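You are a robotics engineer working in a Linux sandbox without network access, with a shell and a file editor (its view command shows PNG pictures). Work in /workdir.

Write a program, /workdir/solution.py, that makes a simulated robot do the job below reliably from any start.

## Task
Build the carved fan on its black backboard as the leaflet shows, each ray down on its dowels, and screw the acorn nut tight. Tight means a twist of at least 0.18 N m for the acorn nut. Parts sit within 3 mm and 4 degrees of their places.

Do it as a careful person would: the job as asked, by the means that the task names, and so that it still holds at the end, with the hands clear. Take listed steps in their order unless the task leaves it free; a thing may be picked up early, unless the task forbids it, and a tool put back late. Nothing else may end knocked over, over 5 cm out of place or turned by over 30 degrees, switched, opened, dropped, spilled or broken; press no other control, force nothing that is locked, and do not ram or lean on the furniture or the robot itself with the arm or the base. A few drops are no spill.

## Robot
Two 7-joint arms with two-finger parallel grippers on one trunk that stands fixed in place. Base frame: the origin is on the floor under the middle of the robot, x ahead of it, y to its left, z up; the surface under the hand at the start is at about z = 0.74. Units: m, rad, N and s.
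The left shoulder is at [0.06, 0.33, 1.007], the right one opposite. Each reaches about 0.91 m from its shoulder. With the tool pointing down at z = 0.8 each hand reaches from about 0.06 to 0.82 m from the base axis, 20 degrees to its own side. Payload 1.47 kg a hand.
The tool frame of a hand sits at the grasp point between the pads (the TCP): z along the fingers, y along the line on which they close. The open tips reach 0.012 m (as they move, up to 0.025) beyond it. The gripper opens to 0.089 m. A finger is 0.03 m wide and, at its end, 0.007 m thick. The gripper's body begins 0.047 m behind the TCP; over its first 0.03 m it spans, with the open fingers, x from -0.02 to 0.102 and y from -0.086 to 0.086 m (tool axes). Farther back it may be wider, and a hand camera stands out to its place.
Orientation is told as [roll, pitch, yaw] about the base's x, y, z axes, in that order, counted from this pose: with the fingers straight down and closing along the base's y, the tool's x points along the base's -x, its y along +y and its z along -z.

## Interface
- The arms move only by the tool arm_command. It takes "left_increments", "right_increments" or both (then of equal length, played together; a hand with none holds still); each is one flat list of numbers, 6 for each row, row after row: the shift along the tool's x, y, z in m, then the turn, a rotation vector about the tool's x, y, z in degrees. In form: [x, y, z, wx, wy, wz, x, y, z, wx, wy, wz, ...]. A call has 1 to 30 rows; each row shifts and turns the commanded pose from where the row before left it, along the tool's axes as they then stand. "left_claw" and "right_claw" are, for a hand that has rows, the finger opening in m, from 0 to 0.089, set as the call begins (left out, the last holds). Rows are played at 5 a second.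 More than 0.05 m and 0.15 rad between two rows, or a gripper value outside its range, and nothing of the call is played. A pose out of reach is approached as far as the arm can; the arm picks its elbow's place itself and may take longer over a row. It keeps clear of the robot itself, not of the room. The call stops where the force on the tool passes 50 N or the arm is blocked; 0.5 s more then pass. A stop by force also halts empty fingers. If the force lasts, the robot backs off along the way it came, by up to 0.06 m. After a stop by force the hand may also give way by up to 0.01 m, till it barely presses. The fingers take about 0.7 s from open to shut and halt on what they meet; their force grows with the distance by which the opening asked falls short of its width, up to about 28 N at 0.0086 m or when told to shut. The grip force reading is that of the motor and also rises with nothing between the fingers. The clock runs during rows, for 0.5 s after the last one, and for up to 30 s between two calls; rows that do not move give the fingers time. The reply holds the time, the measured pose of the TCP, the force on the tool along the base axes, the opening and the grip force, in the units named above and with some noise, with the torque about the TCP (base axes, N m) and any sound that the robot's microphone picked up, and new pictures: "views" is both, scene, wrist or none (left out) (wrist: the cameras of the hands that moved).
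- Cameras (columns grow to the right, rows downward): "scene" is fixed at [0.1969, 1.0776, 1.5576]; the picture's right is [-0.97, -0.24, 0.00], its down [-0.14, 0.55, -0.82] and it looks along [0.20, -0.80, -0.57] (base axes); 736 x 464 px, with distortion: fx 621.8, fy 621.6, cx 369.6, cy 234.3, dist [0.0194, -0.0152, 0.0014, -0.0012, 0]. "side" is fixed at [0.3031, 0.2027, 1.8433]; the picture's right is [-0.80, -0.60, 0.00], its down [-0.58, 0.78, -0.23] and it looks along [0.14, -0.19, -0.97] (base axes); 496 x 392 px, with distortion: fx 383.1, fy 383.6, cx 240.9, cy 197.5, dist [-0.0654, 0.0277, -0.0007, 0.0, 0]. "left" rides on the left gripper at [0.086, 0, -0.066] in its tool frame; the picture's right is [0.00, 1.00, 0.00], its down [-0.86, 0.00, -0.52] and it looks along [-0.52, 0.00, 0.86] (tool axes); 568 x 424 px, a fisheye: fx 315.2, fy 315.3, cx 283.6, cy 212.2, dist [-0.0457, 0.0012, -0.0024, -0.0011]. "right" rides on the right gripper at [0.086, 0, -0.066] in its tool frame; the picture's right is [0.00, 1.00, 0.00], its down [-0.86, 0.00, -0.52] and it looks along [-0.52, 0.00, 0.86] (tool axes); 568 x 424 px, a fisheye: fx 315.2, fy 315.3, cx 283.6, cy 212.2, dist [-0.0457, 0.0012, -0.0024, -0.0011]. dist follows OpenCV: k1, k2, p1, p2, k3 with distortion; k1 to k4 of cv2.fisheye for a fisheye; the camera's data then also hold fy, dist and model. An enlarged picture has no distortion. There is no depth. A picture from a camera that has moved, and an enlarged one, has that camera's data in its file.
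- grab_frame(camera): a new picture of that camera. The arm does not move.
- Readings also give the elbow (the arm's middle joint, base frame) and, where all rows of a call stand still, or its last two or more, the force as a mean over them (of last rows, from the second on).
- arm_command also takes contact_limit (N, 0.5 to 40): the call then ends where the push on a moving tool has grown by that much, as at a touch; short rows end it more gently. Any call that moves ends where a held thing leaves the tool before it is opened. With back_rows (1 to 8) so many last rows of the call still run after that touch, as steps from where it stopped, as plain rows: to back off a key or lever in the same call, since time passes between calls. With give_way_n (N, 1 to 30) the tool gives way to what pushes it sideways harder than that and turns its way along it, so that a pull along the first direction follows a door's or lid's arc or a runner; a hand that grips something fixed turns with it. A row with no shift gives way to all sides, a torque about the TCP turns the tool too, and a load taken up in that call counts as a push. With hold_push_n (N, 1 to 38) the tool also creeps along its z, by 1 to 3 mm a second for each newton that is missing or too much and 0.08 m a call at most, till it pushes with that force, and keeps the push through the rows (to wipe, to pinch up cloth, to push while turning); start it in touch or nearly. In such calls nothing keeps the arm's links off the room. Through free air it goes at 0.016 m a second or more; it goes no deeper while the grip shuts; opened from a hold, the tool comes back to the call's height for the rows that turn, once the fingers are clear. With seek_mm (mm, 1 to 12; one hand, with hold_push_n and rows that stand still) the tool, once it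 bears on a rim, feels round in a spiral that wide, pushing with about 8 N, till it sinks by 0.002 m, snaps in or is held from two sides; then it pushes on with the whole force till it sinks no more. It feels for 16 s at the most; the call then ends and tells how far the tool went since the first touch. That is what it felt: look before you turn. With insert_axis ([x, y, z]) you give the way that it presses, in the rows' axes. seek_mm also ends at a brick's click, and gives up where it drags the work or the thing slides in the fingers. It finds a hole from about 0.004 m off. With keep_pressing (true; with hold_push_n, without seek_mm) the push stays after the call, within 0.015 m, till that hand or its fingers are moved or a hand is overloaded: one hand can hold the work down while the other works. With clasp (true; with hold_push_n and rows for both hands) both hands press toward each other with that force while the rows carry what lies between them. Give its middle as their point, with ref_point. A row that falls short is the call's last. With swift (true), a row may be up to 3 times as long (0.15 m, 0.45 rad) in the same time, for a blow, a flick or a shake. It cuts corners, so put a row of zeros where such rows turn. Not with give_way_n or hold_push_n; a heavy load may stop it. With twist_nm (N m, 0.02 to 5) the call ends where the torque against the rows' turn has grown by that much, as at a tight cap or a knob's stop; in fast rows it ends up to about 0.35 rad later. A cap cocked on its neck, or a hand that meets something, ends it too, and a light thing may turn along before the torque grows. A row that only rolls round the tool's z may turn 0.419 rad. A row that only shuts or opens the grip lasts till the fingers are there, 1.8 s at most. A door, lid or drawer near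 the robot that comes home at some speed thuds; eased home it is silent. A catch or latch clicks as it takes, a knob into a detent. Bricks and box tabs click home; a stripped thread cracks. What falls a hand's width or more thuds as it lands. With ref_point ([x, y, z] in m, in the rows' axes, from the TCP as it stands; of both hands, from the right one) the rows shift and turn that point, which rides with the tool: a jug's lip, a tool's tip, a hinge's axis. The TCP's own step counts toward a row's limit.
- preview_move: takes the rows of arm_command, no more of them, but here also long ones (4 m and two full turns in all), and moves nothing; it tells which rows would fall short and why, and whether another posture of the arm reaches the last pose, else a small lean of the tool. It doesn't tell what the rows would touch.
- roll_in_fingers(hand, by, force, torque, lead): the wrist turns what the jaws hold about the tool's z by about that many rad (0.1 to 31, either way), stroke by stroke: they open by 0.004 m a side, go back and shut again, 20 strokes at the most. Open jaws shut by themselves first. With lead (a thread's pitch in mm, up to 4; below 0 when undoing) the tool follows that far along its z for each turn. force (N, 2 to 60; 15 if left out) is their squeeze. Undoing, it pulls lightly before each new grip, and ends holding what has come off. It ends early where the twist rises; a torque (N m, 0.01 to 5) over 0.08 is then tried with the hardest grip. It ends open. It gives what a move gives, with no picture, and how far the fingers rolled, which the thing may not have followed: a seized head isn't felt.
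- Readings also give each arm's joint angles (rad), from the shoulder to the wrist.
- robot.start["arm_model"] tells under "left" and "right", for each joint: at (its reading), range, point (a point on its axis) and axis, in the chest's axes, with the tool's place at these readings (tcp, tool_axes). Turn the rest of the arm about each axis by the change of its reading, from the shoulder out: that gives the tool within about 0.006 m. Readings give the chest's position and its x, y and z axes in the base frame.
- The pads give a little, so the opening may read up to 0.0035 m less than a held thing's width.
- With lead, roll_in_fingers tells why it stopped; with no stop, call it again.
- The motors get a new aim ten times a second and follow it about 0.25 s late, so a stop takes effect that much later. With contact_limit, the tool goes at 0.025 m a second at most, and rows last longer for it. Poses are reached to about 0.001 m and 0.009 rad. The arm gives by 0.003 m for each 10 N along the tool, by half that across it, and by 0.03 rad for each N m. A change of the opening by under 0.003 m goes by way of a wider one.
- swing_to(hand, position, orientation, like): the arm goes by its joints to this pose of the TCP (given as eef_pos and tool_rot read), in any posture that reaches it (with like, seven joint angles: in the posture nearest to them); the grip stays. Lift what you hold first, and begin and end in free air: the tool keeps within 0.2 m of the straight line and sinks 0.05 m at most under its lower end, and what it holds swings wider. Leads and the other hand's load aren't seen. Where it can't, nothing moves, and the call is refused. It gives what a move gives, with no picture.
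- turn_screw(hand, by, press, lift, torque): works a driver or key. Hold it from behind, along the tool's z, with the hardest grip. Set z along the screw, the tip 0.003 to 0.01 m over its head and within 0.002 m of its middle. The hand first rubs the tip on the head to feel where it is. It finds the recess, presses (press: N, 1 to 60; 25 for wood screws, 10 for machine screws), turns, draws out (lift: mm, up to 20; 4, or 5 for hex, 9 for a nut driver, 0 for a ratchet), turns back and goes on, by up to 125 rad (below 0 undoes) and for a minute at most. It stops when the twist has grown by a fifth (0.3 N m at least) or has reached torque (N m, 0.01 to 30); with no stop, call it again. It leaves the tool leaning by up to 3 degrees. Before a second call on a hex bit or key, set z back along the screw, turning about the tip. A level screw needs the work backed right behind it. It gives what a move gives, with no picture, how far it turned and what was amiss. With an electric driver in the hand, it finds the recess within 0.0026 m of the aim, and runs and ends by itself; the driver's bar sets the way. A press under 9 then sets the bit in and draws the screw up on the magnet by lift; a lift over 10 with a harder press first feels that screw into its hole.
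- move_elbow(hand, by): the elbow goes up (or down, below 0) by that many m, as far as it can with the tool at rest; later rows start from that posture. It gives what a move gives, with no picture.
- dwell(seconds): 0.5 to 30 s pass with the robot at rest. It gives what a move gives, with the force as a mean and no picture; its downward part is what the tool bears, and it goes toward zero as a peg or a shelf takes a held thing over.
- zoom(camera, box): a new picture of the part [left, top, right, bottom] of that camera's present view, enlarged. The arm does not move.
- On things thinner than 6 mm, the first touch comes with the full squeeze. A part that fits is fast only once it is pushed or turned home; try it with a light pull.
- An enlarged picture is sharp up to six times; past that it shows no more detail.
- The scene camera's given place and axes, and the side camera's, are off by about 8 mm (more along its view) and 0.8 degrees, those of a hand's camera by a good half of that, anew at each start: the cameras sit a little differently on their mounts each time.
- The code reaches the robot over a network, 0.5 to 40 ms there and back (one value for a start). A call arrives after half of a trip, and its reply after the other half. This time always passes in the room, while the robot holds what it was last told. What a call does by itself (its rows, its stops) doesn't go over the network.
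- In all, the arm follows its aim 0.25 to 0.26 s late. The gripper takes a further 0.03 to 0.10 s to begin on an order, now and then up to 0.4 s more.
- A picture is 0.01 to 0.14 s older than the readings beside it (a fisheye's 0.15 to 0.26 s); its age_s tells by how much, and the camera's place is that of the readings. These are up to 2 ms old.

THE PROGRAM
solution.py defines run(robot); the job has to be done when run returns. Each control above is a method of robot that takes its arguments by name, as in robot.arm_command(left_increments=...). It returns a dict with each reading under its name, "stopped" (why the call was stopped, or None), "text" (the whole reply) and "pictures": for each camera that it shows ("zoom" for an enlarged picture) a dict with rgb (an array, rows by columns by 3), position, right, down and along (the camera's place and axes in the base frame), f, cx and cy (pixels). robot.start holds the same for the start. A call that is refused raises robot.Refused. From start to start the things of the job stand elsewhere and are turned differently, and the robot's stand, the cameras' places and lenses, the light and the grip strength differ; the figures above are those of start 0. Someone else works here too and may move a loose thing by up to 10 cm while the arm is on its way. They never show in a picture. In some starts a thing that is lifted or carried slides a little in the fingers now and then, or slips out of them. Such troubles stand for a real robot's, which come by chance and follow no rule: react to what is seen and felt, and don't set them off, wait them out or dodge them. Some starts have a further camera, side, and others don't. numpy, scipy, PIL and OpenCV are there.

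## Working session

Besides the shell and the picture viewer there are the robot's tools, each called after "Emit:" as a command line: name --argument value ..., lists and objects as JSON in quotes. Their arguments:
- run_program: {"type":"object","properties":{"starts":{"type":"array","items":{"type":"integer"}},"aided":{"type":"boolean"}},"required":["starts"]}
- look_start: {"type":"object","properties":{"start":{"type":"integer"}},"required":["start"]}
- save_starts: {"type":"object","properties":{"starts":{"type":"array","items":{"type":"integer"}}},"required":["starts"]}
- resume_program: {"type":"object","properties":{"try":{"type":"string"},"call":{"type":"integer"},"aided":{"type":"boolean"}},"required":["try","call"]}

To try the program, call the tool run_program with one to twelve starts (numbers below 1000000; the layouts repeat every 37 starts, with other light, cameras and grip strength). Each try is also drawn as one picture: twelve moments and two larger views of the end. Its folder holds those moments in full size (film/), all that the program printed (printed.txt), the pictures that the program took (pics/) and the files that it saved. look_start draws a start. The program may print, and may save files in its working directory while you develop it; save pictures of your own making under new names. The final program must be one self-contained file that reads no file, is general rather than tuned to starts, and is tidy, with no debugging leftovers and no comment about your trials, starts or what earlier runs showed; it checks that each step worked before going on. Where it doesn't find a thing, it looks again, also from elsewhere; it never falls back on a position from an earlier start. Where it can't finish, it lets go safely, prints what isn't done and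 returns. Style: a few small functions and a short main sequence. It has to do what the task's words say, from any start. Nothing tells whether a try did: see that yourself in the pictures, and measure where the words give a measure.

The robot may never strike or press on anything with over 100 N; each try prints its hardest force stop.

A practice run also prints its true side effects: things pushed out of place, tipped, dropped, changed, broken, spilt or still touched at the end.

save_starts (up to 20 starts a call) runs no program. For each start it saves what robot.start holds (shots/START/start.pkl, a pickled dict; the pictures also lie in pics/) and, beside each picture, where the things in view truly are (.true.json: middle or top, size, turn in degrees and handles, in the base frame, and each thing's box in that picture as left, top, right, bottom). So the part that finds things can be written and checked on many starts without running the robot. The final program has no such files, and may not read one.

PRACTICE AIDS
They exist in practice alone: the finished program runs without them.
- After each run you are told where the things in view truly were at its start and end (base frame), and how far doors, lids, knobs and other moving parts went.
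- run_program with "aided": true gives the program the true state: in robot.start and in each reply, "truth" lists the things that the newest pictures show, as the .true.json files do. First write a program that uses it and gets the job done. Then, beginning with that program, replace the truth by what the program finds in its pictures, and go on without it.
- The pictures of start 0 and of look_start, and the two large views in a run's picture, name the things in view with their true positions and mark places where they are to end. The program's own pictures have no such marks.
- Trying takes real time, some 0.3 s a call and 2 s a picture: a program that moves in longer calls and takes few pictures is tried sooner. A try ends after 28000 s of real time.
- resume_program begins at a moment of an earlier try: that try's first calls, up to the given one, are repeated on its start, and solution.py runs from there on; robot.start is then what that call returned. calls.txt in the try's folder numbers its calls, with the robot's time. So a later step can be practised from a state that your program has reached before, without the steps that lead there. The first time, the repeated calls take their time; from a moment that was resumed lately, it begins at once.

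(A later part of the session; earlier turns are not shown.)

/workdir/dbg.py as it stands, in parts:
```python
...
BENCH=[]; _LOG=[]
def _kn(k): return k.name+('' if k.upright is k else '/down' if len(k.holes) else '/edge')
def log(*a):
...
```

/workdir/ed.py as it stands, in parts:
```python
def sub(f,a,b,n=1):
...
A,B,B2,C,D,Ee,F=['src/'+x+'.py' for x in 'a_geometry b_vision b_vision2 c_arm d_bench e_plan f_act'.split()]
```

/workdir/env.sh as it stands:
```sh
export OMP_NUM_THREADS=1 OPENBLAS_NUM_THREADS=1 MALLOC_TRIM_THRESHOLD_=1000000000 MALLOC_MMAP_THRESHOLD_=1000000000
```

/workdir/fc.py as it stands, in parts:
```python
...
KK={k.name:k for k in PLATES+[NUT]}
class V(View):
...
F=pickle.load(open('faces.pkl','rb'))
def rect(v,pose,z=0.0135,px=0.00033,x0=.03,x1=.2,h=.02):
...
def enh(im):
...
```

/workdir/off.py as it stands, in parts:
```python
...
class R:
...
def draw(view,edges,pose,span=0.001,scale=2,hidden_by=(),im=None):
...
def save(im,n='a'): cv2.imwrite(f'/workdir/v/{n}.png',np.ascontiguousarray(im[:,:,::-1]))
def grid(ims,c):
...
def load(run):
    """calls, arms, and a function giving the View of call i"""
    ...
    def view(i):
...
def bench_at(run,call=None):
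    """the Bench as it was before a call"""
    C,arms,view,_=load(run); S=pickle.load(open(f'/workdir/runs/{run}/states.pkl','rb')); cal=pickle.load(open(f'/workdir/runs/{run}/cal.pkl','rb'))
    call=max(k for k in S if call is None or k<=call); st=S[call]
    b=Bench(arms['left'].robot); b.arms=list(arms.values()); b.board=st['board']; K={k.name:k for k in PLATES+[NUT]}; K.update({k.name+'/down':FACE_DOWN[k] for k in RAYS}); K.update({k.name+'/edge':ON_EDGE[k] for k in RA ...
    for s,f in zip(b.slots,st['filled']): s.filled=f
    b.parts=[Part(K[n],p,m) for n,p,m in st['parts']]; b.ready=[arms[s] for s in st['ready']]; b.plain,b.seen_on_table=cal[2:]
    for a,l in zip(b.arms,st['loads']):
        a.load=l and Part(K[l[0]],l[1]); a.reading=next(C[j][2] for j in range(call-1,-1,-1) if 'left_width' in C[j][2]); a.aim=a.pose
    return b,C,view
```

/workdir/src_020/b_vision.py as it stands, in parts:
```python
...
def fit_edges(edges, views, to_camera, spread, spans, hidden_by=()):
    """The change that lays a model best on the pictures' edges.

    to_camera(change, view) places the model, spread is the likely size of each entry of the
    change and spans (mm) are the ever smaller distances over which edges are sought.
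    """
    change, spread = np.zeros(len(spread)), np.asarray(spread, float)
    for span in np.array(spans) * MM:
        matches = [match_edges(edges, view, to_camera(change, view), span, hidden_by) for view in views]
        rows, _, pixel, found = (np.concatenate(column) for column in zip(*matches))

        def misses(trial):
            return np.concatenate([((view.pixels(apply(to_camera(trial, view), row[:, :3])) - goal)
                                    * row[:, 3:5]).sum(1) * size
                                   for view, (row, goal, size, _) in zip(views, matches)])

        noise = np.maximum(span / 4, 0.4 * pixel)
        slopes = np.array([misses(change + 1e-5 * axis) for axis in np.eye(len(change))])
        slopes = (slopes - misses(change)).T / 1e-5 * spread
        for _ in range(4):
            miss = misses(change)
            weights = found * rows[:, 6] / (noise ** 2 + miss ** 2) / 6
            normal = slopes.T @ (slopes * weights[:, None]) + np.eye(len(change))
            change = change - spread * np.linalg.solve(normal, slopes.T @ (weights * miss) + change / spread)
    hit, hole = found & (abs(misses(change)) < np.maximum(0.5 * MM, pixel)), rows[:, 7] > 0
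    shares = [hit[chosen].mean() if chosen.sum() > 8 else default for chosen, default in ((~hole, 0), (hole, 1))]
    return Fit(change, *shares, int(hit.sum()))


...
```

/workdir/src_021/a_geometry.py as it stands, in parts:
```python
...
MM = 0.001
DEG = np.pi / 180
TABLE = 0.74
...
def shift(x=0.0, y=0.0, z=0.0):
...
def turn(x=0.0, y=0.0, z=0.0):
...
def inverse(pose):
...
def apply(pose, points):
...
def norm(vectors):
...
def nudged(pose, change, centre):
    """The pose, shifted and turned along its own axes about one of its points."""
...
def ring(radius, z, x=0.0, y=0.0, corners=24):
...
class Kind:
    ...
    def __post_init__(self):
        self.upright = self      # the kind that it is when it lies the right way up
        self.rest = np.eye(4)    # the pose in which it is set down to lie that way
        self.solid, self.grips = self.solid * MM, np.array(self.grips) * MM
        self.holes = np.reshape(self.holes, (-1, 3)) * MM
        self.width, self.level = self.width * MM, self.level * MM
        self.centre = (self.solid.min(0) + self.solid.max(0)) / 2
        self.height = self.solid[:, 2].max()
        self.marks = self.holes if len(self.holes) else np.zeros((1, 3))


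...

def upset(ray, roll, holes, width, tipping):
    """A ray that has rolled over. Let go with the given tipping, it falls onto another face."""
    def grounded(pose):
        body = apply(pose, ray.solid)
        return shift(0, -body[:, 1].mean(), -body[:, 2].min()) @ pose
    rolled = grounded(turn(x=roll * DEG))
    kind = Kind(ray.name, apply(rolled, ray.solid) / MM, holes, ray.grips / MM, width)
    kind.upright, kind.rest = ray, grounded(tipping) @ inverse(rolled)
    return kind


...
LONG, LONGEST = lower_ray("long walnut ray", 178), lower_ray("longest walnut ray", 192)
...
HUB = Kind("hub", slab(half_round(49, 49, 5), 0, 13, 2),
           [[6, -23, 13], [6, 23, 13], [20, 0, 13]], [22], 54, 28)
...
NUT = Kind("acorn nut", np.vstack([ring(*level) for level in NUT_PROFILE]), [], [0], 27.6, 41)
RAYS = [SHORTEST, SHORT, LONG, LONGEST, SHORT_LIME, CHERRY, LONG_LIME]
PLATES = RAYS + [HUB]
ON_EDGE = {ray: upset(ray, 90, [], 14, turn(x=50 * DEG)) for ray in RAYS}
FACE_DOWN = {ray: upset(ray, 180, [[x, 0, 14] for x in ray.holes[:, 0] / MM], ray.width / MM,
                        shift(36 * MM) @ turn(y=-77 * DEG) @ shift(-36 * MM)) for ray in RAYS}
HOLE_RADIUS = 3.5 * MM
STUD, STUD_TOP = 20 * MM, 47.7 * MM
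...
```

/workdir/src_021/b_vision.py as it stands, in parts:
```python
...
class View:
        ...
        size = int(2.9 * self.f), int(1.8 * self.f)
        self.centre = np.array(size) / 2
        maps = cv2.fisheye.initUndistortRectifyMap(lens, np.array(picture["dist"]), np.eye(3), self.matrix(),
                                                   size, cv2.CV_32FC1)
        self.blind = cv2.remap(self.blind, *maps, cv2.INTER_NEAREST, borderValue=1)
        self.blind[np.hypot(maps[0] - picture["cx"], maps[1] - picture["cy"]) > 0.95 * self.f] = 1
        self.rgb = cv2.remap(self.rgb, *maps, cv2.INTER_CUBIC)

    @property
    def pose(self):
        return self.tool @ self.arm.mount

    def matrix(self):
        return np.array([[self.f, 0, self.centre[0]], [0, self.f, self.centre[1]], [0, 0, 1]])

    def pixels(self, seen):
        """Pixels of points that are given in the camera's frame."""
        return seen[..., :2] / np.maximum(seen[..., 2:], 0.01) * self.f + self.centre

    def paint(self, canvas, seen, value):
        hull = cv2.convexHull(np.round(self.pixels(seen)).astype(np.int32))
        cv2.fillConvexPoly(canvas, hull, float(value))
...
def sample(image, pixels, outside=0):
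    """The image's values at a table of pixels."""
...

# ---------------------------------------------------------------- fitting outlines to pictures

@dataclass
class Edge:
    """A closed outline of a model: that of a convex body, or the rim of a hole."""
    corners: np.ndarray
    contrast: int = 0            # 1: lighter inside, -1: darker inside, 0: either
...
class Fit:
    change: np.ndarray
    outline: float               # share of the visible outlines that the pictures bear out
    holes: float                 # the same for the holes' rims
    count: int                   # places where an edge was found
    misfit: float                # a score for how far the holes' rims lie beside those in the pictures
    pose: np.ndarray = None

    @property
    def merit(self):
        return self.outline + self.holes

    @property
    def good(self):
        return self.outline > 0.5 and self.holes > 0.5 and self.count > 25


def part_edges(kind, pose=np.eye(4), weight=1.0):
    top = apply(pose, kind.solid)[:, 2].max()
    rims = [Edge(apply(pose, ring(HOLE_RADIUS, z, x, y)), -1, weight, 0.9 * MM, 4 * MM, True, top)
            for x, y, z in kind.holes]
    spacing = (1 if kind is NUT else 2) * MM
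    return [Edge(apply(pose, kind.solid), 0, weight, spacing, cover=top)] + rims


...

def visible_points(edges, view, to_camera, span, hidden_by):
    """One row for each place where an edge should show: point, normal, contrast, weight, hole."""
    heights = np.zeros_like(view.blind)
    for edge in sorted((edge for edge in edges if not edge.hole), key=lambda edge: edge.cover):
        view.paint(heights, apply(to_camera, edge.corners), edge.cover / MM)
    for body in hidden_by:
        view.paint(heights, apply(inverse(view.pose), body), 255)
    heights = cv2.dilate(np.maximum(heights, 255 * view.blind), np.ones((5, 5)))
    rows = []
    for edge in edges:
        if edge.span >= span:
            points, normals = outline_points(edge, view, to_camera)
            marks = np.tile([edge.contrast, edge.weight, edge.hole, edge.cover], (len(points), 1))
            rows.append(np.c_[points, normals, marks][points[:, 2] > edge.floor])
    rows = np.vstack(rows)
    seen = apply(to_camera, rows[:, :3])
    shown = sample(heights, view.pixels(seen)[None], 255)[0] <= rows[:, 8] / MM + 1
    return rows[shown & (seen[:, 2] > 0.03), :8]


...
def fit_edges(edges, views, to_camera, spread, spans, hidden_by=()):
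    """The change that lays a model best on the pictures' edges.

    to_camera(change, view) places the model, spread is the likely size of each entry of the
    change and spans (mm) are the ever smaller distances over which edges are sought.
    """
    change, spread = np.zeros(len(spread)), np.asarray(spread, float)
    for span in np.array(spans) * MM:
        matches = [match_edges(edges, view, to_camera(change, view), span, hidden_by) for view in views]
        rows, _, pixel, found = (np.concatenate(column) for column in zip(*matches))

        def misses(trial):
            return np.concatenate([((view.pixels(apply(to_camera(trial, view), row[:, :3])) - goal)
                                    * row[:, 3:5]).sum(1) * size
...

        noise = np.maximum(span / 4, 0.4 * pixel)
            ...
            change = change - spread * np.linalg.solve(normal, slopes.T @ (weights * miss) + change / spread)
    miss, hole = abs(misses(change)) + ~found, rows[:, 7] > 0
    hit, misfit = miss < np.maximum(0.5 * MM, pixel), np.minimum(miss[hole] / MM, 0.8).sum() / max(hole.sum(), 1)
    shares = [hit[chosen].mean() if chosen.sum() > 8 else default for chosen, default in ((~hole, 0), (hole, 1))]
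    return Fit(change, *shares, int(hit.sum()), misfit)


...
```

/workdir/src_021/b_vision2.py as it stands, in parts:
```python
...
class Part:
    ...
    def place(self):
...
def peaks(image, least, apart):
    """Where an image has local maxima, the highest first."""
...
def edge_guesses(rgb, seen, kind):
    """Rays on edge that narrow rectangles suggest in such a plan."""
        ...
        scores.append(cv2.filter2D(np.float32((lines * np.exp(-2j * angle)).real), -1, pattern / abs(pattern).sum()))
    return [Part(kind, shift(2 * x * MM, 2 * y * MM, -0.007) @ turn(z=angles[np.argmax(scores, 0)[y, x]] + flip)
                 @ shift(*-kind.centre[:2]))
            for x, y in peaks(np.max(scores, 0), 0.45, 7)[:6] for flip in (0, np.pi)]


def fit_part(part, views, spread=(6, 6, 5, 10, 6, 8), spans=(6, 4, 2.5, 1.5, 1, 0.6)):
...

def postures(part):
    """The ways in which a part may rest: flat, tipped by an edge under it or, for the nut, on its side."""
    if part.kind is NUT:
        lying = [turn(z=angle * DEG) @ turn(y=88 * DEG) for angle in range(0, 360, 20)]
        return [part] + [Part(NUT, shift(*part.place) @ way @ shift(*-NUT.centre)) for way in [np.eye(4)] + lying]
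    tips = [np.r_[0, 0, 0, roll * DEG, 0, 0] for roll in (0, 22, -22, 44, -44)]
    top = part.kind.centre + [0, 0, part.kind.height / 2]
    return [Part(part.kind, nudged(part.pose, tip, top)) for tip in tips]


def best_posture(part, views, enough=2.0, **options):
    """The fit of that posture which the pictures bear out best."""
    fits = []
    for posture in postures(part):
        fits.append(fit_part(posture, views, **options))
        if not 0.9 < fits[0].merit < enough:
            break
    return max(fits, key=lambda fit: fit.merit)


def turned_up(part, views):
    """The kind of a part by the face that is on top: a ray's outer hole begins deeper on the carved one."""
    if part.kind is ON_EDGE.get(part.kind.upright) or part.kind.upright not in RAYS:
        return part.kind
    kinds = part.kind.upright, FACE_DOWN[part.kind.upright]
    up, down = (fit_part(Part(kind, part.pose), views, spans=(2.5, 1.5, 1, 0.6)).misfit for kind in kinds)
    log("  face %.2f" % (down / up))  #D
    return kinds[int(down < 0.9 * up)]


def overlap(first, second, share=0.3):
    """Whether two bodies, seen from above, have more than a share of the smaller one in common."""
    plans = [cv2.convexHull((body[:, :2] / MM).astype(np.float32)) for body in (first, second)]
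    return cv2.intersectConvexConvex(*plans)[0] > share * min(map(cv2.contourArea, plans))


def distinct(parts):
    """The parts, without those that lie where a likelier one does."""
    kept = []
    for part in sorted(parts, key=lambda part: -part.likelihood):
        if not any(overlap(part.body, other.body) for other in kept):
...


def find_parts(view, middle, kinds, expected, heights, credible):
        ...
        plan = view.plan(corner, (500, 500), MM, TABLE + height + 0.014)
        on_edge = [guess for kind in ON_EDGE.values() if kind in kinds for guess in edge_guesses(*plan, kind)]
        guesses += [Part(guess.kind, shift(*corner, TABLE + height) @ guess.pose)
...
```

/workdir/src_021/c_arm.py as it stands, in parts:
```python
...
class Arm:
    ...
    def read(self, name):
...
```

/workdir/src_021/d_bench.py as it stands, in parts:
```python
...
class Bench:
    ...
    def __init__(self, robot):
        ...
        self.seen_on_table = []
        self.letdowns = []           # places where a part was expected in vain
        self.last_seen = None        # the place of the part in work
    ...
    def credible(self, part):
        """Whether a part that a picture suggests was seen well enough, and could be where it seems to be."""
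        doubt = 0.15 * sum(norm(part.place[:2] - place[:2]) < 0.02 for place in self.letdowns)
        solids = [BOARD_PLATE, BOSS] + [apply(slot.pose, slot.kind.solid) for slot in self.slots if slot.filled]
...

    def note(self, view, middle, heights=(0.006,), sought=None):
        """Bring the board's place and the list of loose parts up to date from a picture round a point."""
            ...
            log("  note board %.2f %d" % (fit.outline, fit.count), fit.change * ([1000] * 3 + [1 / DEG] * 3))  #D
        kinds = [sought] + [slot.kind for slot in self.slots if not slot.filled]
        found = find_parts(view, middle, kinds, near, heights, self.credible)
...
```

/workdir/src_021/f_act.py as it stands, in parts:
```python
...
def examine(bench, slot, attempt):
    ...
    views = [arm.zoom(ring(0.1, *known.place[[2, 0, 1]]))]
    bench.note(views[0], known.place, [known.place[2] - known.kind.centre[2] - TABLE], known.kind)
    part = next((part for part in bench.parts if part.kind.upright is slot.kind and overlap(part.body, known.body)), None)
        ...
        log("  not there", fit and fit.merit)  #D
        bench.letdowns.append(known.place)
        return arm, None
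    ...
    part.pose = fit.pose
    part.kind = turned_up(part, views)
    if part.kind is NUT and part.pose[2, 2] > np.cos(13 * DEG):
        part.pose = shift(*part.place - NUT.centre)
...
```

View /workdir/v/a.png

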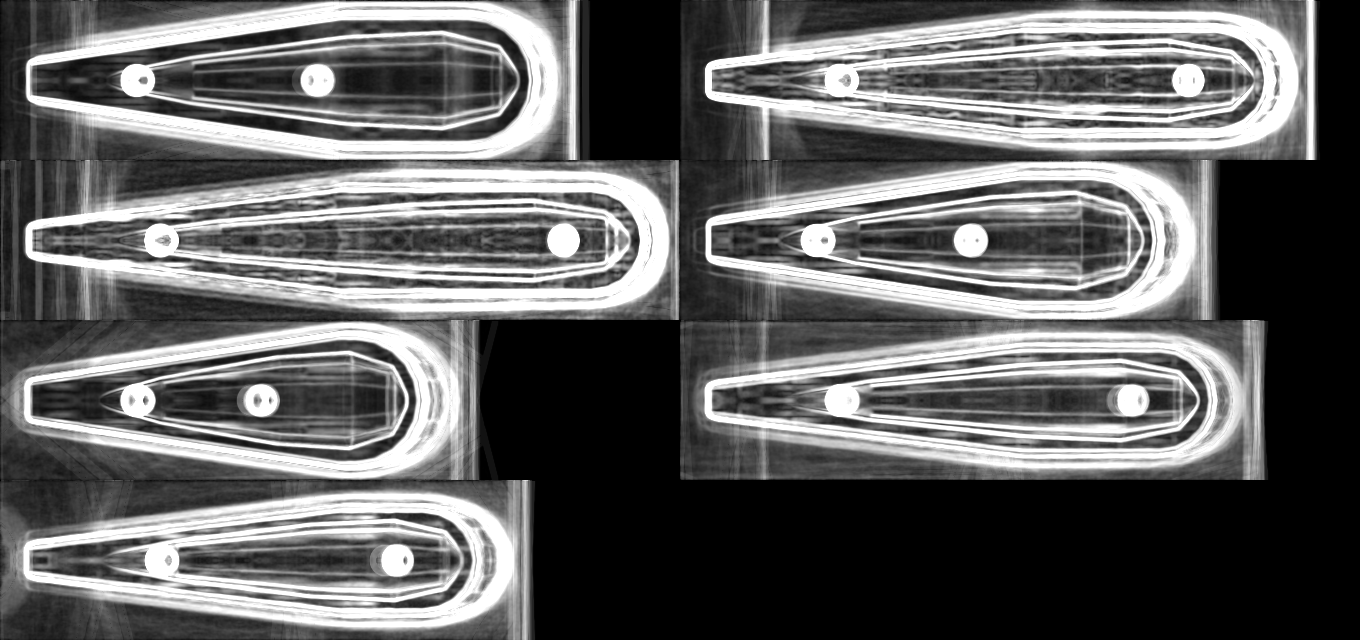

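```bash
cd /workdir && . env.sh && cat > t_face.py <<'E'
exec(open('fc.py').read())
def flute(k):
    end=k.solid[:,0].max(); t=np.array([.2,.42,.64,.82,.955,1]); w=np.array([.34,.53,.655,.70,.50,0])*k.width/2
    side=np.c_[.057+t*(end-.0616),w,t*0+.014]
    return np.vstack([side,side[-2::-1]*[1,-1,1]])
def carving(k,pose,v,verbose=False):
    c=flute(k); a,b=c[:-1],c[1:]
    n=np.cross(b-a,[0,0,1]); n/=norm(n)[:,None]
    sh=np.linspace(.1,.9,15); off=np.arange(-9,10)*.00025
    P=a[:,None,None]+sh[None,:,None,None]*(b-a)[:,None,None]+off[None,None,:,None]*n[:,None,None]
    px=v.pixels(apply(inverse(v.pose)@pose,P)).reshape(-1,len(off),2)
    g=np.log(sample(v.rgb,px).mean(2)+10).reshape(len(a),len(sh),-1).mean(1)
    bl=sample(v.blind,px,1).reshape(len(a),-1).any(1)
    d=g[:,4:]-g[:,:-4]                 # 1 mm difference
    hp=d[:,4:-4]-(d[:,:-8]+d[:,8:])/2  # sharp part
    s=abs(hp).max(1); s2=abs(d[:,4:-4]).max(1)
    return s,s2,bl
res=[]
for i,f in enumerate(F):
    k=KK[f['name'].split('/')[0]]
    if 'edge' in f['name']: continue
    r=[]
    for d in f['views']:
        s,s2,bl=carving(k,f['pose'],V(d)); r.append((s,s2,bl))
    res.append((i,r))
pickle.dump(res,open('faces_res.pkl','wb'))
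sc=np.array([[np.median(r[-1][0]),np.median(r[0][0]),np.median(r[-1][1])] for i,r in res])*100
o=np.argsort(sc[:,0])
print(np.round(sc[o,0],1)[:130])
ims=[]
for j in o[20:80]:
    f=F[res[j][0]]; im=enh(rect(V(f['views'][-1]),f['pose'],px=.0005)); cv2.putText(im,'%d %.1f %.1f'%(res[j][0],sc[j,0],sc[j,1]),(2,12),0,.45,(255,0,0)); ims.append(im)
save(grid(ims,5))
E
python t_face.py
```

```text
[ 0.4  0.5  0.5  0.7  0.7  0.7  0.7  1.   1.   1.   1.   1.1  1.1  1.1  1.1  1.1  1.1  1.2  1.3  1.3  1.3  1.4  1.4  1.4  1.5  1.5  1.5  1.5  1.5  1.5  1.5  1.6  1.6  1.6  1.6  1.6  1.6  1.7  1.7
  1.7  1.7  1.8  1.8  1.8  1.8  1.8  1.9  2.   2.1  2.2  2.2  2.2  2.2  2.4  2.6  2.6  5.6  5.6  6.5  6.6  6.7  6.9  6.9  7.6  7.7  7.8  7.8  7.9  8.   8.   8.1  8.2  8.2  8.2  8.2  8.2  8.3  8.3
  8.4  8.6  8.7  8.9  8.9  8.9  9.1  9.1  9.1  9.2  9.2  9.2  9.3  9.3  9.3  9.3  9.4  9.5  9.5  9.5  9.6  9.7  9.7  9.7  9.7  9.8 10.  10.  10.1 10.2 10.2 10.2 10.5 10.6 10.6 10.6 10.7 10.7 10.8
 10.8 10.8 10.8 10.8 10.9 10.9 11.  11.  11.  11.1 11.2 11.3 11.3]
```

View /workdir/v/a.png

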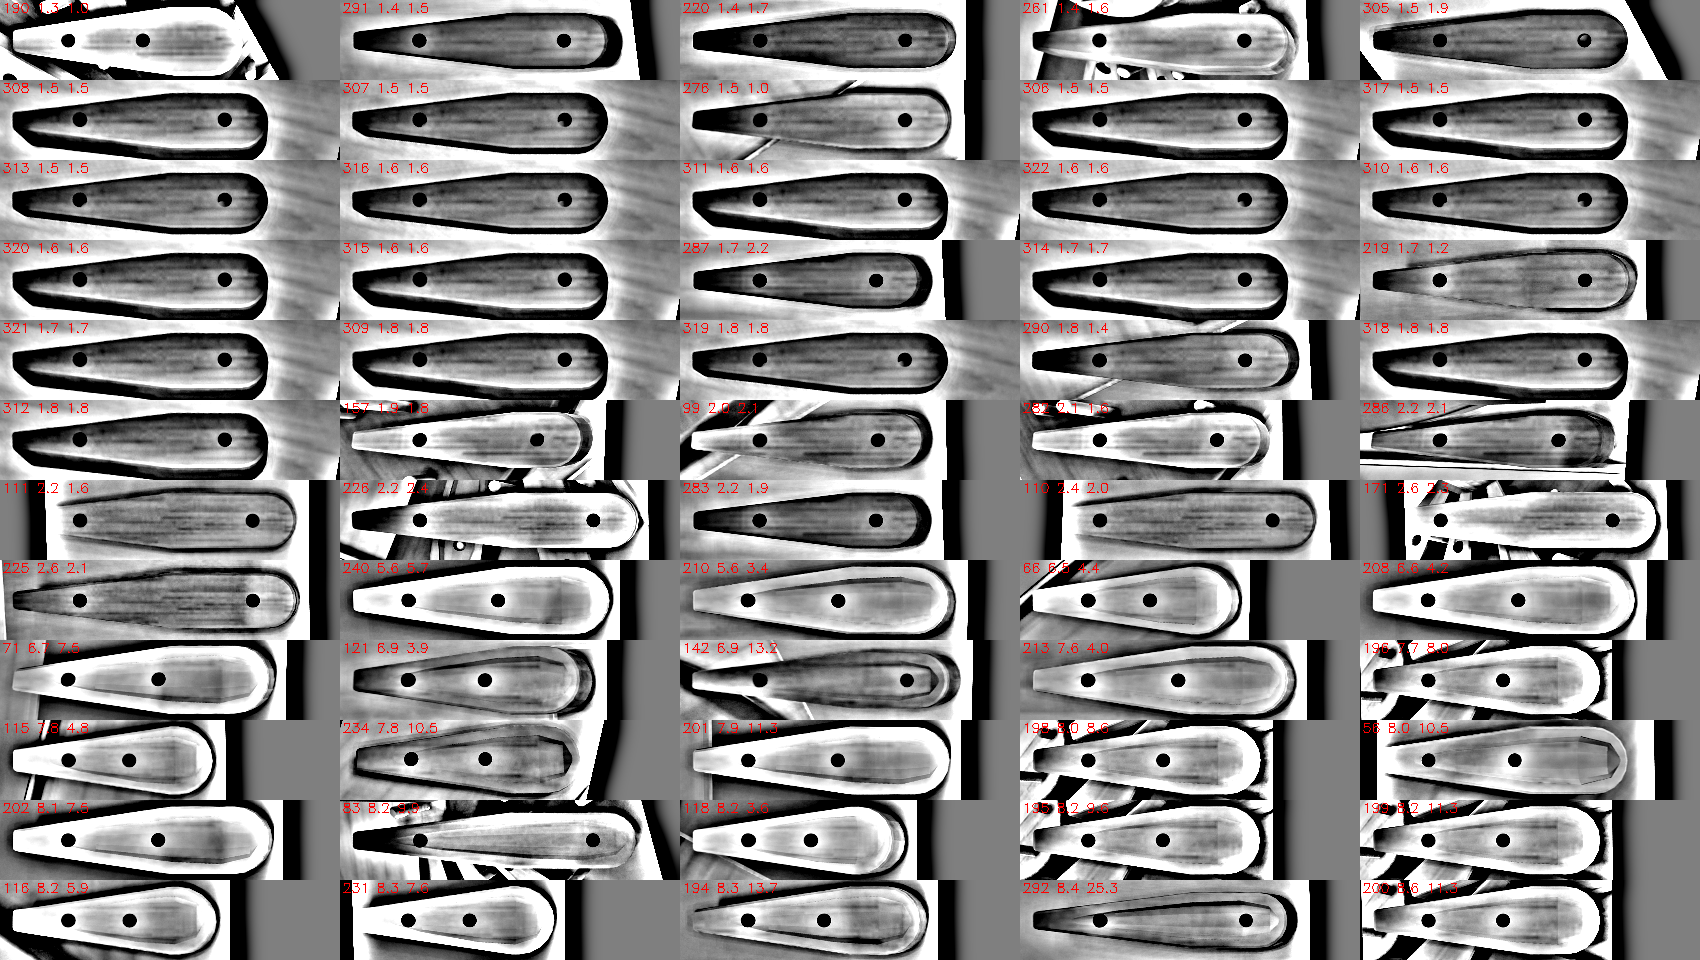

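```bash
cd /workdir && . env.sh && cat > t_face2.py <<'E'
exec(open('fc.py').read())
res=pickle.load(open('faces_res.pkl','rb'))
lab={i:np.median(r[-1][0])>.04 for i,r in res}
import collections
T=collections.defaultdict(list)
for i,r in res:
    k=F[i]['name'].split('/')[0].split()[1]
    T[k,lab[i]].append([np.median(r[-1][0]),np.median(r[0][0]),max(np.median(x[0]) for x in r),np.median(np.max([x[0] for x in r],0))])
for k in sorted(T):
    a=np.array(T[k])*100; print(k,len(a),'min',a.min(0),'med',np.median(a,0),'max',a.max(0))
print([(F[i]['run'],F[i]['call'],F[i]['name']) for i,r in res if not lab[i] and F[i]['run'][:3]=='018'])
print(sum(not lab[i] for i,r in res if F[i]['run'][:3]=='020'))
E
python t_face2.py
```

```text
('cherry', np.False_) 15 min [0.51 0.87 0.98 1.07] med [1.12 1.12 1.2  1.31] max [1.34 7.83 7.83 7.83]
('cherry', np.True_) 33 min [6.9  3.86 6.9  6.9 ] med [11.35 11.25 12.59 13.8 ] max [20.82 23.27 23.27 25.69]
('lime', np.False_) 4 min [0.65 0.49 0.69 0.71] med [0.72 0.6  0.72 0.72] max [0.74 0.71 0.74 0.83]
('lime', np.True_) 53 min [5.57 3.45 5.63 5.63] med [ 9.83  7.64 10.03 11.02] max [25.73 20.85 25.73 25.73]
('walnut', np.False_) 37 min [0.43 0.99 1.48 1.48] med [1.66 1.67 1.75 1.75] max [ 2.62 26.43 26.43 26.43]
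('walnut', np.True_) 181 min [ 6.93  3.66  9.85 11.64] med [16.8  14.18 17.96 18.82] max [34.61 44.4  44.4  44.4 ]
[('018_start35', 104, 'short walnut ray')]
29
```

```bash
cd /workdir && . env.sh && cat > t_x.py <<'E'
exec(open('fc.py').read())
res=pickle.load(open('faces_res.pkl','rb'))
ims=[]
for i,r in res:
    f=F[i]
    if np.median(r[-1][0])<.04 and (np.median(r[0][0])>.028 or f['run'][:3]=='018'):
        print(f['run'],f['call'],[np.median(x[0]) for x in r])
        for d in f['views']:
            v=V(d); im=draw(v,part_edges(KK[f['name'].split('/')[0]]),f['pose'],scale=1); ims.append(cv2.resize(im,(400,400)))
save(grid(ims[:12],4))
E
python t_x.py; grep -A8 -B3 "^#104" runs/018_start35/log.txt | cut -c1-150
```

```text
018_start35 104 [np.float32(0.26432467), np.float32(0.0043275356)]
020_start11 315 [np.float32(0.078283906), np.float32(0.0051157475)]
020_start3 338 [np.float32(0.17796302), np.float32(0.004696965)]
#95   lowered [-0.1 -0.1 -0.2] [ 0.3 -0.4  0.1] [0.1, 0.0, 0.7] [0.08, -0.04, -0.02]
#99   inspect 1.00 1.00 board 1.00 149 [0.8 0.3] [-0.4 -0.  -0.5 -0.  -0.2 -0.2]
#99 take short walnut ray -52 right [427.8 162.5 751.2] cost 0.0 
#104   fit 0.58 0.54 [426.  165.5 746.5] tilt 5
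#104 take short walnut ray -52 right [426.2 165.5 746.9] cost 0.0 
#107   not there / no move True
#107 take short walnut ray -52 right [411.9 107.  747.1] cost 0.0 
#111   fit 1.00 0.99 [411.9 106.8 746.8] tilt 1
#113   down [-0.3  0.8  0.5] 
#114   grip 28.3 pitch 0  cost 0.0 open 40 
#117   sight part 1.00 1.00 [-3.  -0.5  0.3  0.2 -0.8 -0. ]
#117         board 0.82 137 [0.4 0.5 0.4 0.  0.1 0.3]
#117    fouling -3.0 strain 0.00
```

View /workdir/v/a.png

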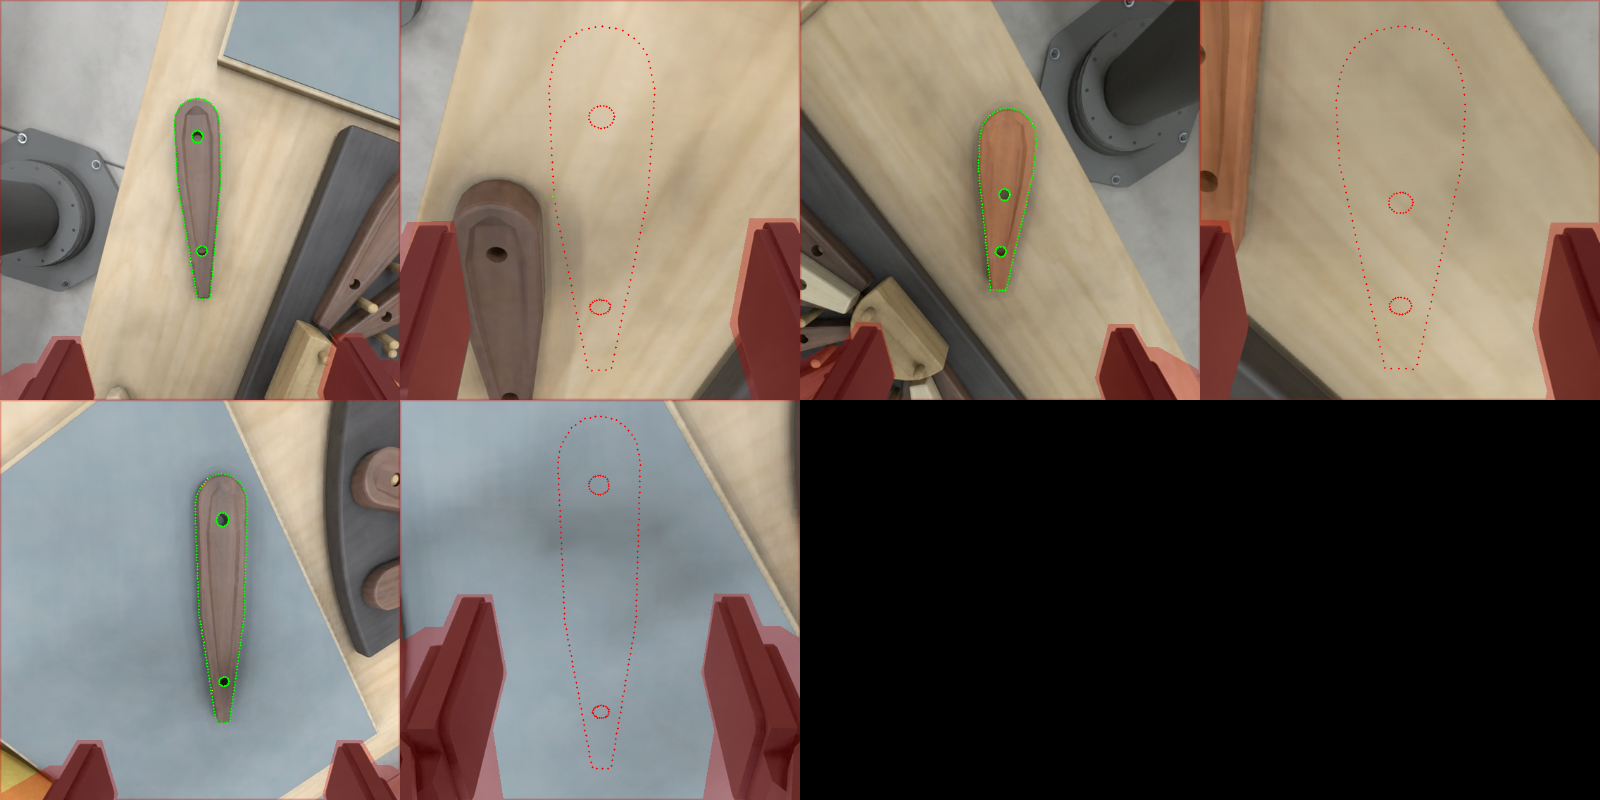

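```bash
cd /workdir && . env.sh && cat > t_face3.py <<'E'
src=open('t_face.py').read().split('res=[]')[0]
import collections
for name,expr in (('lin','sample(v.rgb,px).mean(2)'),('sqrt','np.sqrt(sample(v.rgb,px).mean(2))*20')):
    exec(src.replace("np.log(sample(v.rgb,px).mean(2)+10)",expr))
    res=pickle.load(open('faces_res.pkl','rb')); T=collections.defaultdict(list)
    for i,r in res:
        f=F[i]; up=max(np.median(x[0]) for x in r)>.04
        k=KK[f['name'].split('/')[0]]; s=[np.median(carving(k,f['pose'],V(d))[0]) for d in f['views']]
        T[k.name.split()[1],bool(up)].append([s[0],max(s)])
    for k in sorted(T):
        a=np.array(T[k]); print(name,k,len(a),'min',a.min(0),'5%',np.percentile(a,5,0),'med',np.median(a,0),'max',a.max(0))
    del F
E
python t_face3.py
```

```text
lin ('cherry', False) 14 min [0.93 1.11] 5% [0.98 1.15] med [1.32 1.4 ] max [1.64 1.64]
lin ('cherry', True) 34 min [3.66 6.27] 5% [6.75 7.71] med [11.93 13.65] max [29.23 29.23]
lin ('lime', False) 4 min [0.96 1.15] 5% [0.96 1.17] med [1.05 1.33] max [1.35 1.41]
lin ('lime', True) 53 min [ 6.41 10.06] 5% [ 7.65 10.45] med [13.83 16.59] max [42.65 48.25]
lin ('walnut', False) 35 min [0.94 1.03] 5% [1.03 1.13] med [1.36 1.41] max [2.12 2.12]
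lin ('walnut', True) 183 min [3.6  4.93] 5% [6.61 9.6 ] med [11.84 14.79] max [37.41 37.41]Traceback (most recent call last):
  File "/workdir/t_face3.py", line 4, in <module>
    exec(src.replace("np.log(sample(v.rgb,px).mean(2)+10)",expr))
    ~~~~^^^^^^^^^^^^^^^^^^^^^^^^^^^^^^^^^^^^^^^^^^^^^^^^^^^^^^^^^
  File "<string>", line 12
    g=np.sqrt(sample(v.rgb,px).mean(2))*20.reshape(len(a),len(sh),-1).mean(1)
                                          ^
SyntaxError: invalid decimal literal
```

```bash
cd /workdir && . env.sh && cat ed.py
python - <<'E'
exec(open('ed.py').read())
sub(A,'''        self.upright = self      # the kind that it is when it lies the right way up
        self.rest = np.eye(4)    # the pose in which it is set down to lie that way
''','''        self.upright = self      # the kind that it is when it lies the right way up
        self.frame = np.eye(4)   # that kind's frame in its own
        self.rest = np.eye(4)    # the pose in which it is set down to come to lie that way
''')
sub(A,'''def upset(ray, roll, holes, width, tipping):
    """A ray that has rolled over. Let go with the given tipping, it falls onto another face."""''','''def upset(ray, roll, width, tipping):
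    """A ray that has rolled over. Let go with the given tipping, it falls with its carved face up."""''')
sub(A,'''    kind = Kind(ray.name, apply(rolled, ray.solid) / MM, holes, ray.grips / MM, width)
    kind.upright, kind.rest = ray, grounded(tipping) @ inverse(rolled)
''','''    kind = Kind(ray.name, apply(rolled, ray.solid) / MM, [], ray.grips / MM, width)
    kind.upright, kind.frame, kind.rest = ray, rolled, grounded(tipping) @ inverse(rolled)
''')
sub(A,'''ON_EDGE = {ray: upset(ray, 90, [], 14, turn(x=50 * DEG)) for ray in RAYS}
FACE_DOWN = {ray: upset(ray, 180, [[x, 0, 14] for x in ray.holes[:, 0] / MM], ray.width / MM,
                        shift(36 * MM) @ turn(y=-77 * DEG) @ shift(-36 * MM)) for ray in RAYS}
''','''ON_TIP = shift(36 * MM) @ turn(y=-77 * DEG) @ shift(-36 * MM)
UPSET = {ray: [upset(ray, 90, 14, turn(x=50 * DEG)), upset(ray, -90, 14, turn(x=-50 * DEG)),
               upset(ray, 180, ray.width / MM, ON_TIP)] for ray in RAYS}
''')
sub(B,'''    misfit: float                # a score for how far the holes' rims lie beside those in the pictures
''','')
sub(B,'''    top = apply(pose, kind.solid)[:, 2].max()
    rims = [Edge(apply(pose, ring(HOLE_RADIUS, z, x, y)), -1, weight, 0.9 * MM, 4 * MM, True, top)
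            for x, y, z in kind.holes]
    spacing = (1 if kind is NUT else 2) * MM
    return [Edge(apply(pose, kind.solid), 0, weight, spacing, cover=top)] + rims
''','''    """A part's outline and the rims of its holes on both faces."""
    body = apply(pose, kind.solid)
    top, spacing = body[:, 2].max(), (1 if kind is NUT else 2) * MM
    rims = [rim for x, y, z in kind.upright.holes for rim in (ring(HOLE_RADIUS, z, x, y), ring(HOLE_RADIUS, 0, x, y)[::-1])]
    return [Edge(body, 0, weight, spacing, cover=top),
            *(Edge(apply(pose @ kind.frame, rim), -1, weight, 0.9 * MM, 4 * MM, True, top) for rim in rims)]
''')
sub(B,'''def visible_points(''','''def facing(seen):
    """How squarely a camera looks onto a flat outline that runs anticlockwise; below 0 from behind."""
    normal = np.cross(seen[1] - seen[0], seen[2] - seen[1])
    return -normal @ seen.mean(0) / norm(normal) / norm(seen.mean(0))


def visible_points(''')
sub(B,'''        if edge.span >= span:
''','''        if edge.span >= span and (not edge.hole or facing(apply(to_camera, edge.corners)) > 0.35):
''')
sub(B,'''    miss, hole = abs(misses(change)) + ~found, rows[:, 7] > 0
    hit, misfit = miss < np.maximum(0.5 * MM, pixel), np.minimum(miss[hole] / MM, 0.8).sum() / max(hole.sum(), 1)
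    shares = [hit[chosen].mean() if chosen.sum() > 8 else default for chosen, default in ((~hole, 0), (hole, 1))]
    return Fit(change, *shares, int(hit.sum()), misfit)
''','''    hit, hole = found & (abs(misses(change)) < np.maximum(0.5 * MM, pixel)), rows[:, 7] > 0
    outline = hit[~hole].mean() if (~hole).sum() > 8 else 0
    return Fit(change, outline, hit[hole].mean() if hole.sum() > 8 else UNSEEN, int(hit.sum()))
''')
sub(B,'''# ---------------------------------------------------------------- fitting outlines to pictures

''','''# ---------------------------------------------------------------- fitting outlines to pictures

UNSEEN = 0.55                    # what holes count for where none are in sight


''')
sub(B2,'''    @property
    def likelihood(self):
        """An outline alone counts for less than one with holes."""
        return self.merit if len(self.kind.holes) else self.merit - 0.45

''','')
sub(B2,'''    return [Part(kind, shift(2 * x * MM, 2 * y * MM, -0.007) @ turn(z=angles[np.argmax(scores, 0)[y, x]] + flip)
                 @ shift(*-kind.centre[:2]))
            for x, y in peaks(np.max(scores, 0), 0.45, 7)[:6] for flip in (0, np.pi)]
''','''    best = angles[np.argmax(scores, 0)]
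    return [Part(kind, shift(2 * x * MM, 2 * y * MM, -0.007) @ turn(z=best[y, x]) @ shift(*-kind.centre[:2]))
            for x, y in peaks(np.max(scores, 0), 0.45, 7)[:6]]
''')
s=open(B2).read()
a=s.index('def postures'); b=s.index('def overlap')
s=s[:a]+'''def postures(part):
    """The ways in which a part may rest: as it seems to, turned over, tipped or, for the nut, on its side."""
    if part.kind is NUT:
        lying = [turn(z=angle * DEG) @ turn(y=88 * DEG) for angle in range(0, 360, 20)]
        return [part.pose] + [shift(*part.place) @ way @ shift(*-NUT.centre) for way in [np.eye(4)] + lying]
    top = part.kind.centre + [0, 0, part.kind.height / 2]
    turned = [nudged(part.pose, np.r_[0, 0, 0, np.pi * axis], part.kind.centre) for axis in np.eye(3)]
    tipped = [nudged(part.pose, np.r_[0, 0, 0, roll * DEG, 0, 0], top) for roll in (22, -22, 44, -44)]
    return [part.pose] + turned[:1 if part.kind in RAYS else 3 * (part.kind is not HUB)] + tipped


def best_posture(part, views, enough, **options):
    """The fit of that posture which the pictures bear out best."""
    fits = []
    for pose in postures(part):
        fits.append(fit_part(Part(part.kind, pose), views, **options))
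        if fits[0].merit > enough or max(fits[0].outline, fits[0].holes) < 0.5:
            break
    return max(fits, key=lambda fit: fit.merit)


def flute(ray):
    """The corners of the hollow that is carved into a ray's face."""
    along = 57 * MM + np.array([0.2, 0.42, 0.64, 0.82, 0.955, 1]) * (ray.solid[:, 0].max() - 61.6 * MM)
    side = np.c_[along, np.array([0.34, 0.53, 0.655, 0.7, 0.5, 0]) * ray.width / 2, np.full(6, ray.height)]
    return np.vstack([side * [1, -1, 1], side[-2::-1]])


def carving(ray, pose, view):
    """How sharp a step in brightness a picture shows along the rim of that hollow."""
    corners = flute(ray)
    sides = np.diff(corners, axis=0)
    across = np.cross(sides, [0, 0, 1]) / norm(sides)[:, None]
    lines = np.linspace(corners[:-1], corners[1:], 19)[2:-2, :, None] + np.arange(-9, 10)[:, None] * across[:, None] * MM / 4
    pixels = view.pixels(apply(inverse(view.pose) @ pose, lines))
    light = np.sqrt(sample(view.rgb, pixels.reshape(15, -1, 2)).mean((0, 2))).reshape(len(sides), -1)
    steps = light[:, 4:] - light[:, :-4]
    return np.median(abs(steps[:, 4:-4] - (steps[:, :-8] + steps[:, 8:]) / 2).max(1))


def as_it_lies(ray, pose, views):
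    """A ray with its carved face on the right side, as the kind that has the right side up."""
    sides = [pose, nudged(pose, np.r_[0, 0, 0, np.pi, 0, 0], ray.centre)]
    squareness = np.array([[facing(apply(inverse(view.pose) @ side, flute(ray))) for view in views] for side in sides])
    front = squareness.max(1).argmax()
    carved = any(carving(ray, sides[front], view) > 0.19 for view, square in zip(views, squareness[front]) if square > 0.35)
    log("  face", squareness[front] * 10, np.array([carving(ray, sides[front], view) for view in views]) * 20)  #D
    pose = fit_part(Part(ray, sides[front if carved else 1 - front]), views, spans=(2.5, 1.5, 1, 0.6)).pose
    return max((Part(kind, pose @ inverse(kind.frame)) for kind in [ray] + UPSET[ray]), key=lambda part: part.pose[2, 2])


'''+s[b:]
s=s.replace('.likelihood','.merit').replace('for kind in ON_EDGE.values() if kind in kinds for guess in edge_guesses(*plan, kind)]','for kind in kinds if kind.upright is not kind for guess in edge_guesses(*plan, kind)]')
open(B2,'w').write(s)
s=open(D).read().replace('.likelihood','.merit'); open(D,'w').write(s)
E
grep -n "merit\|ON_EDGE\|FACE_DOWN" src/[d-f]*.py
```

```text
def sub(f,a,b,n=1):
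    s=open(f).read(); assert a in s,(f,a); open(f,'w').write(s.replace(a,b,n))
A,B,B2,C,D,Ee,F=['src/'+x+'.py' for x in 'a_geometry b_vision b_vision2 c_arm d_bench e_plan f_act'.split()]
src/d_bench.py:137:        return part.merit > 1.4 + doubt and z > beneath - 3 * MM and not seated
src/d_bench.py:150:        self.seen_on_table += [part.body for part in found if part.merit > 1.8]
src/d_bench.py:162:        parts = sorted((part for part in self.parts if part.kind.upright is kind), key=lambda part: -part.merit)
src/d_bench.py:196:                self.note(view, point, heights, ON_EDGE.get(kind))
src/d_bench.py:197:                log("  search", kind.name, point, [(str(p.place * 1000), "%.2f" % p.merit) for p in self.parts if p.kind.upright is kind])  #D
src/f_act.py:29:    if not fit or fit.merit < 1.5:
src/f_act.py:30:        log("  not there", fit and fit.merit)  #D
src/f_act.py:127:    part = max(fits, key=lambda fit: fit.merit)
```

```bash
cd /workdir && . env.sh && python - <<'E'
exec(open('ed.py').read())
sub(D,'heights=(0.006,), sought=None):','heights=(0.006,), on_edge=()):')
sub(D,'kinds = [sought] + [slot.kind for slot in self.slots if not slot.filled]','kinds = [*on_edge, *(slot.kind for slot in self.slots if not slot.filled)]')
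sub(D,'if part.merit > 1.8]','if part.merit > 1.8 or part.kind is NUT]')
sub(D,'ON_EDGE.get(kind))','UPSET.get(kind, [])[:1])')
sub(D,'doubt = 0.15 * sum(norm(part.place[:2] - place[:2]) < 0.02 for place in self.letdowns)','doubt = 0.07 * sum(overlap(part.body, body) for body in self.letdowns)')
sub(D,'# places where a part was expected in vain','# bodies of parts that were expected in vain')
sub(F,'known.kind.centre[2] - TABLE], known.kind)','known.kind.centre[2] - TABLE])')
sub(F,'fit.merit < 1.5','fit.merit < 1.3')
sub(F,'letdowns.append(known.place)','letdowns.append(known.body)')
sub(F,'''    part.kind = turned_up(part, views)
    if part.kind is NUT''','''    if slot.kind in RAYS:
        part.kind, part.pose = as_it_lies(slot.kind, part.pose @ part.kind.frame, views)
    elif part.kind is NUT''')
sub(B2,'''    return max((Part(kind, pose @ inverse(kind.frame)) for kind in [ray] + UPSET[ray]), key=lambda part: part.pose[2, 2])''','''    return max(((kind, pose @ inverse(kind.frame)) for kind in [ray] + UPSET[ray]), key=lambda way: way[1][2, 2])''')
sub(B2,'''"""A ray with its carved face on the right side, as the kind that has the right side up."""''','''"""The kind and the pose of a ray, by the side that is up and by where its carved face shows."""''')
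sub('off.py',"K.update({k.name+'/down':FACE_DOWN[k] for k in RAYS}); K.update({k.name+'/edge':ON_EDGE[k] for k in RAYS})","K.update({k.name+n:u for k in RAYS for n,u in zip(('/edge','/edge2','/down'),UPSET[k])})")
sub('dbg.py',"'/down' if len(k.holes) else '/edge')","('/edge','/edge2','/down')[UPSET[k.upright].index(k)])")
E
cat > t_x.py <<'E'
exec(open('off.py').read())
ims=[]
for run,i in (('021_start12',245),('021_start12',287),('021_start3',329),('021_start14',300),('021_start11',253),('021_start11',259),('021_start3',339),('021_start12',356)):
    b,C,view=bench_at(run,i); v=view(i); known=[p for p in b.parts if p.kind.upright is LONG][0]
    t=time.time(); print(run,i,'known',known.place*1000,'%.2f'%known.merit)
    for sp in ((6,4,2.5,1.5,1),(12,8,5,4,2.5,1.5,1)):
        print('   ',[ '%.2f/%.2f'%(f.outline,f.holes) for f in (fit_part(Part(known.kind,p),[v],spans=sp) for p in postures(known))])
    b.note(v,known.place,[known.place[2]-known.kind.centre[2]-TABLE])
    P=[p for p in b.parts if p.kind.upright is LONG and overlap(p.body,known.body)]
    print('   ->',[(p.place*1000,'%.2f'%p.merit) for p in P],'%.0fs'%(time.time()-t))
    if P:
        k,pose=as_it_lies(LONG,P[0].pose@P[0].kind.frame,[v]); print('   kind',([LONG]+UPSET[LONG]).index(k),'tilt',np.arccos(pose[2,2])/DEG)
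        ims.append(cv2.resize(draw(v,part_edges(k),pose,scale=1),(420,420)))
    else: ims.append(cv2.resize(draw(v,part_edges(known.kind),known.pose,scale=1),(420,420)))
save(grid(ims,4))
E
python t_x.py
```

```text
021_start12 245 known [634.15 144.75 758.76] 1.95
    ['0.59/0.55', '0.54/0.55', '0.83/0.37', '0.84/0.60', '0.54/0.33', '0.24/0.55', '0.34/0.19', '0.36/0.55']
    ['0.60/0.55', '0.63/0.55', '0.82/0.37', '0.86/0.60', '0.44/0.15', '0.48/0.55', '0.43/0.15', '0.28/0.55']
   -> [(array([632.42, 144.99, 760.03]), '1.44')] 2s
  face [5.84] [4.14]
   kind 1 tilt 9.632396482119992
021_start12 287 known [632.95 138.75 752.53] 2.00
    ['0.96/0.55', '0.94/0.00', '0.62/0.55', '0.66/0.55', '0.95/0.55', '0.65/0.55', '0.58/0.30', '0.37/0.55']
    ['0.95/0.55', '0.94/0.00', '0.62/0.55', '0.60/0.55', '0.95/0.55', '0.54/0.55', '0.29/0.15', '0.21/0.55']
   -> [(array([633.09, 143.42, 758.82]), '1.51')] 4s
  face [3.36] [1.04]
   kind 1 tilt 7.342799953489168
021_start3 329 known [688.13 178.45 776.38] 1.96
    ['0.61/0.55', '0.59/0.55', '0.51/0.61', '0.52/0.30', '0.59/0.29', '0.53/0.05', '0.50/0.42', '0.50/0.55']
    ['0.61/0.55', '0.58/0.55', '0.62/0.55', '0.50/0.37', '0.54/0.26', '0.50/0.55', '0.54/0.22', '0.44/0.55']
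  note board 0.76 567 [-0.75 -0.53 -1.34  0.06 -0.02 -0.09]
   -> [] 3s
021_start14 300 known [665.45 241.86 753.72] 1.86
    ['0.75/0.38', '0.84/0.55', '0.41/0.40', '0.40/0.23', '0.52/0.36', '0.78/0.55', '0.21/0.53', '0.36/0.55']
    ['0.81/0.48', '0.84/0.55', '0.42/0.35', '0.41/0.29', '0.82/0.47', '0.94/0.50', '0.56/0.31', '0.34/0.55']
  note board 0.64 216 [-1.08 -0.12 -0.57 -0.02  0.01  0.19]
   -> [] 6s
021_start11 253 known [600.97  53.4  774.81] 1.76
    ['0.46/0.58', '0.42/0.47', '0.70/0.17', '0.42/0.55', '0.72/0.13', '0.38/0.55']
    ['0.42/0.60', '0.46/0.52', '0.74/0.17', '0.49/0.59', '0.76/0.13', '0.45/0.29']
  note board 0.84 632 [-1.22  0.67  0.11  0.01  0.15 -0.06]
   -> [] 4s
021_start11 259 known [601.    54.11 774.22] 1.76
    ['0.63/0.47', '0.63/0.41', '0.83/0.48', '0.46/0.67', '0.47/0.55', '0.33/0.50']
    ['0.90/1.00', '0.87/0.63', '0.90/0.86', '0.43/0.65', '0.83/0.16', '0.33/0.12']
  note board 0.85 731 [-1.56 -0.49  0.07  0.01  0.14 -0.02]
   -> [] 4s
021_start3 339 known [590.89 233.24 776.62] 1.85
    ['0.49/0.09', '0.54/0.00', '0.32/0.20', '0.35/0.13', '0.53/0.00', '0.55/0.55', '0.55/0.15', '0.26/0.55']
    ['0.54/0.11', '0.63/0.17', '0.42/0.17', '0.40/0.02', '0.61/0.17', '0.38/0.18', '0.49/0.26', '0.31/0.55']
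  note board 0.79 671 [-0.31 -0.48 -1.22 -0.06  0.2   0.04]
   -> [] 3s
021_start12 356 known [757.51 545.65 756.07] 1.87
    ['0.23/0.00', '0.24/0.00', '0.44/0.55', '0.43/0.55', '0.05/0.55', '0.26/0.00', '0.05/0.55', '0.18/0.00']
    ['0.47/0.55', '0.45/0.55', '0.44/0.55', '0.43/0.55', '0.04/0.55', '0.28/0.00', '0.07/0.55', '0.20/0.00']
   -> [] 1s
```

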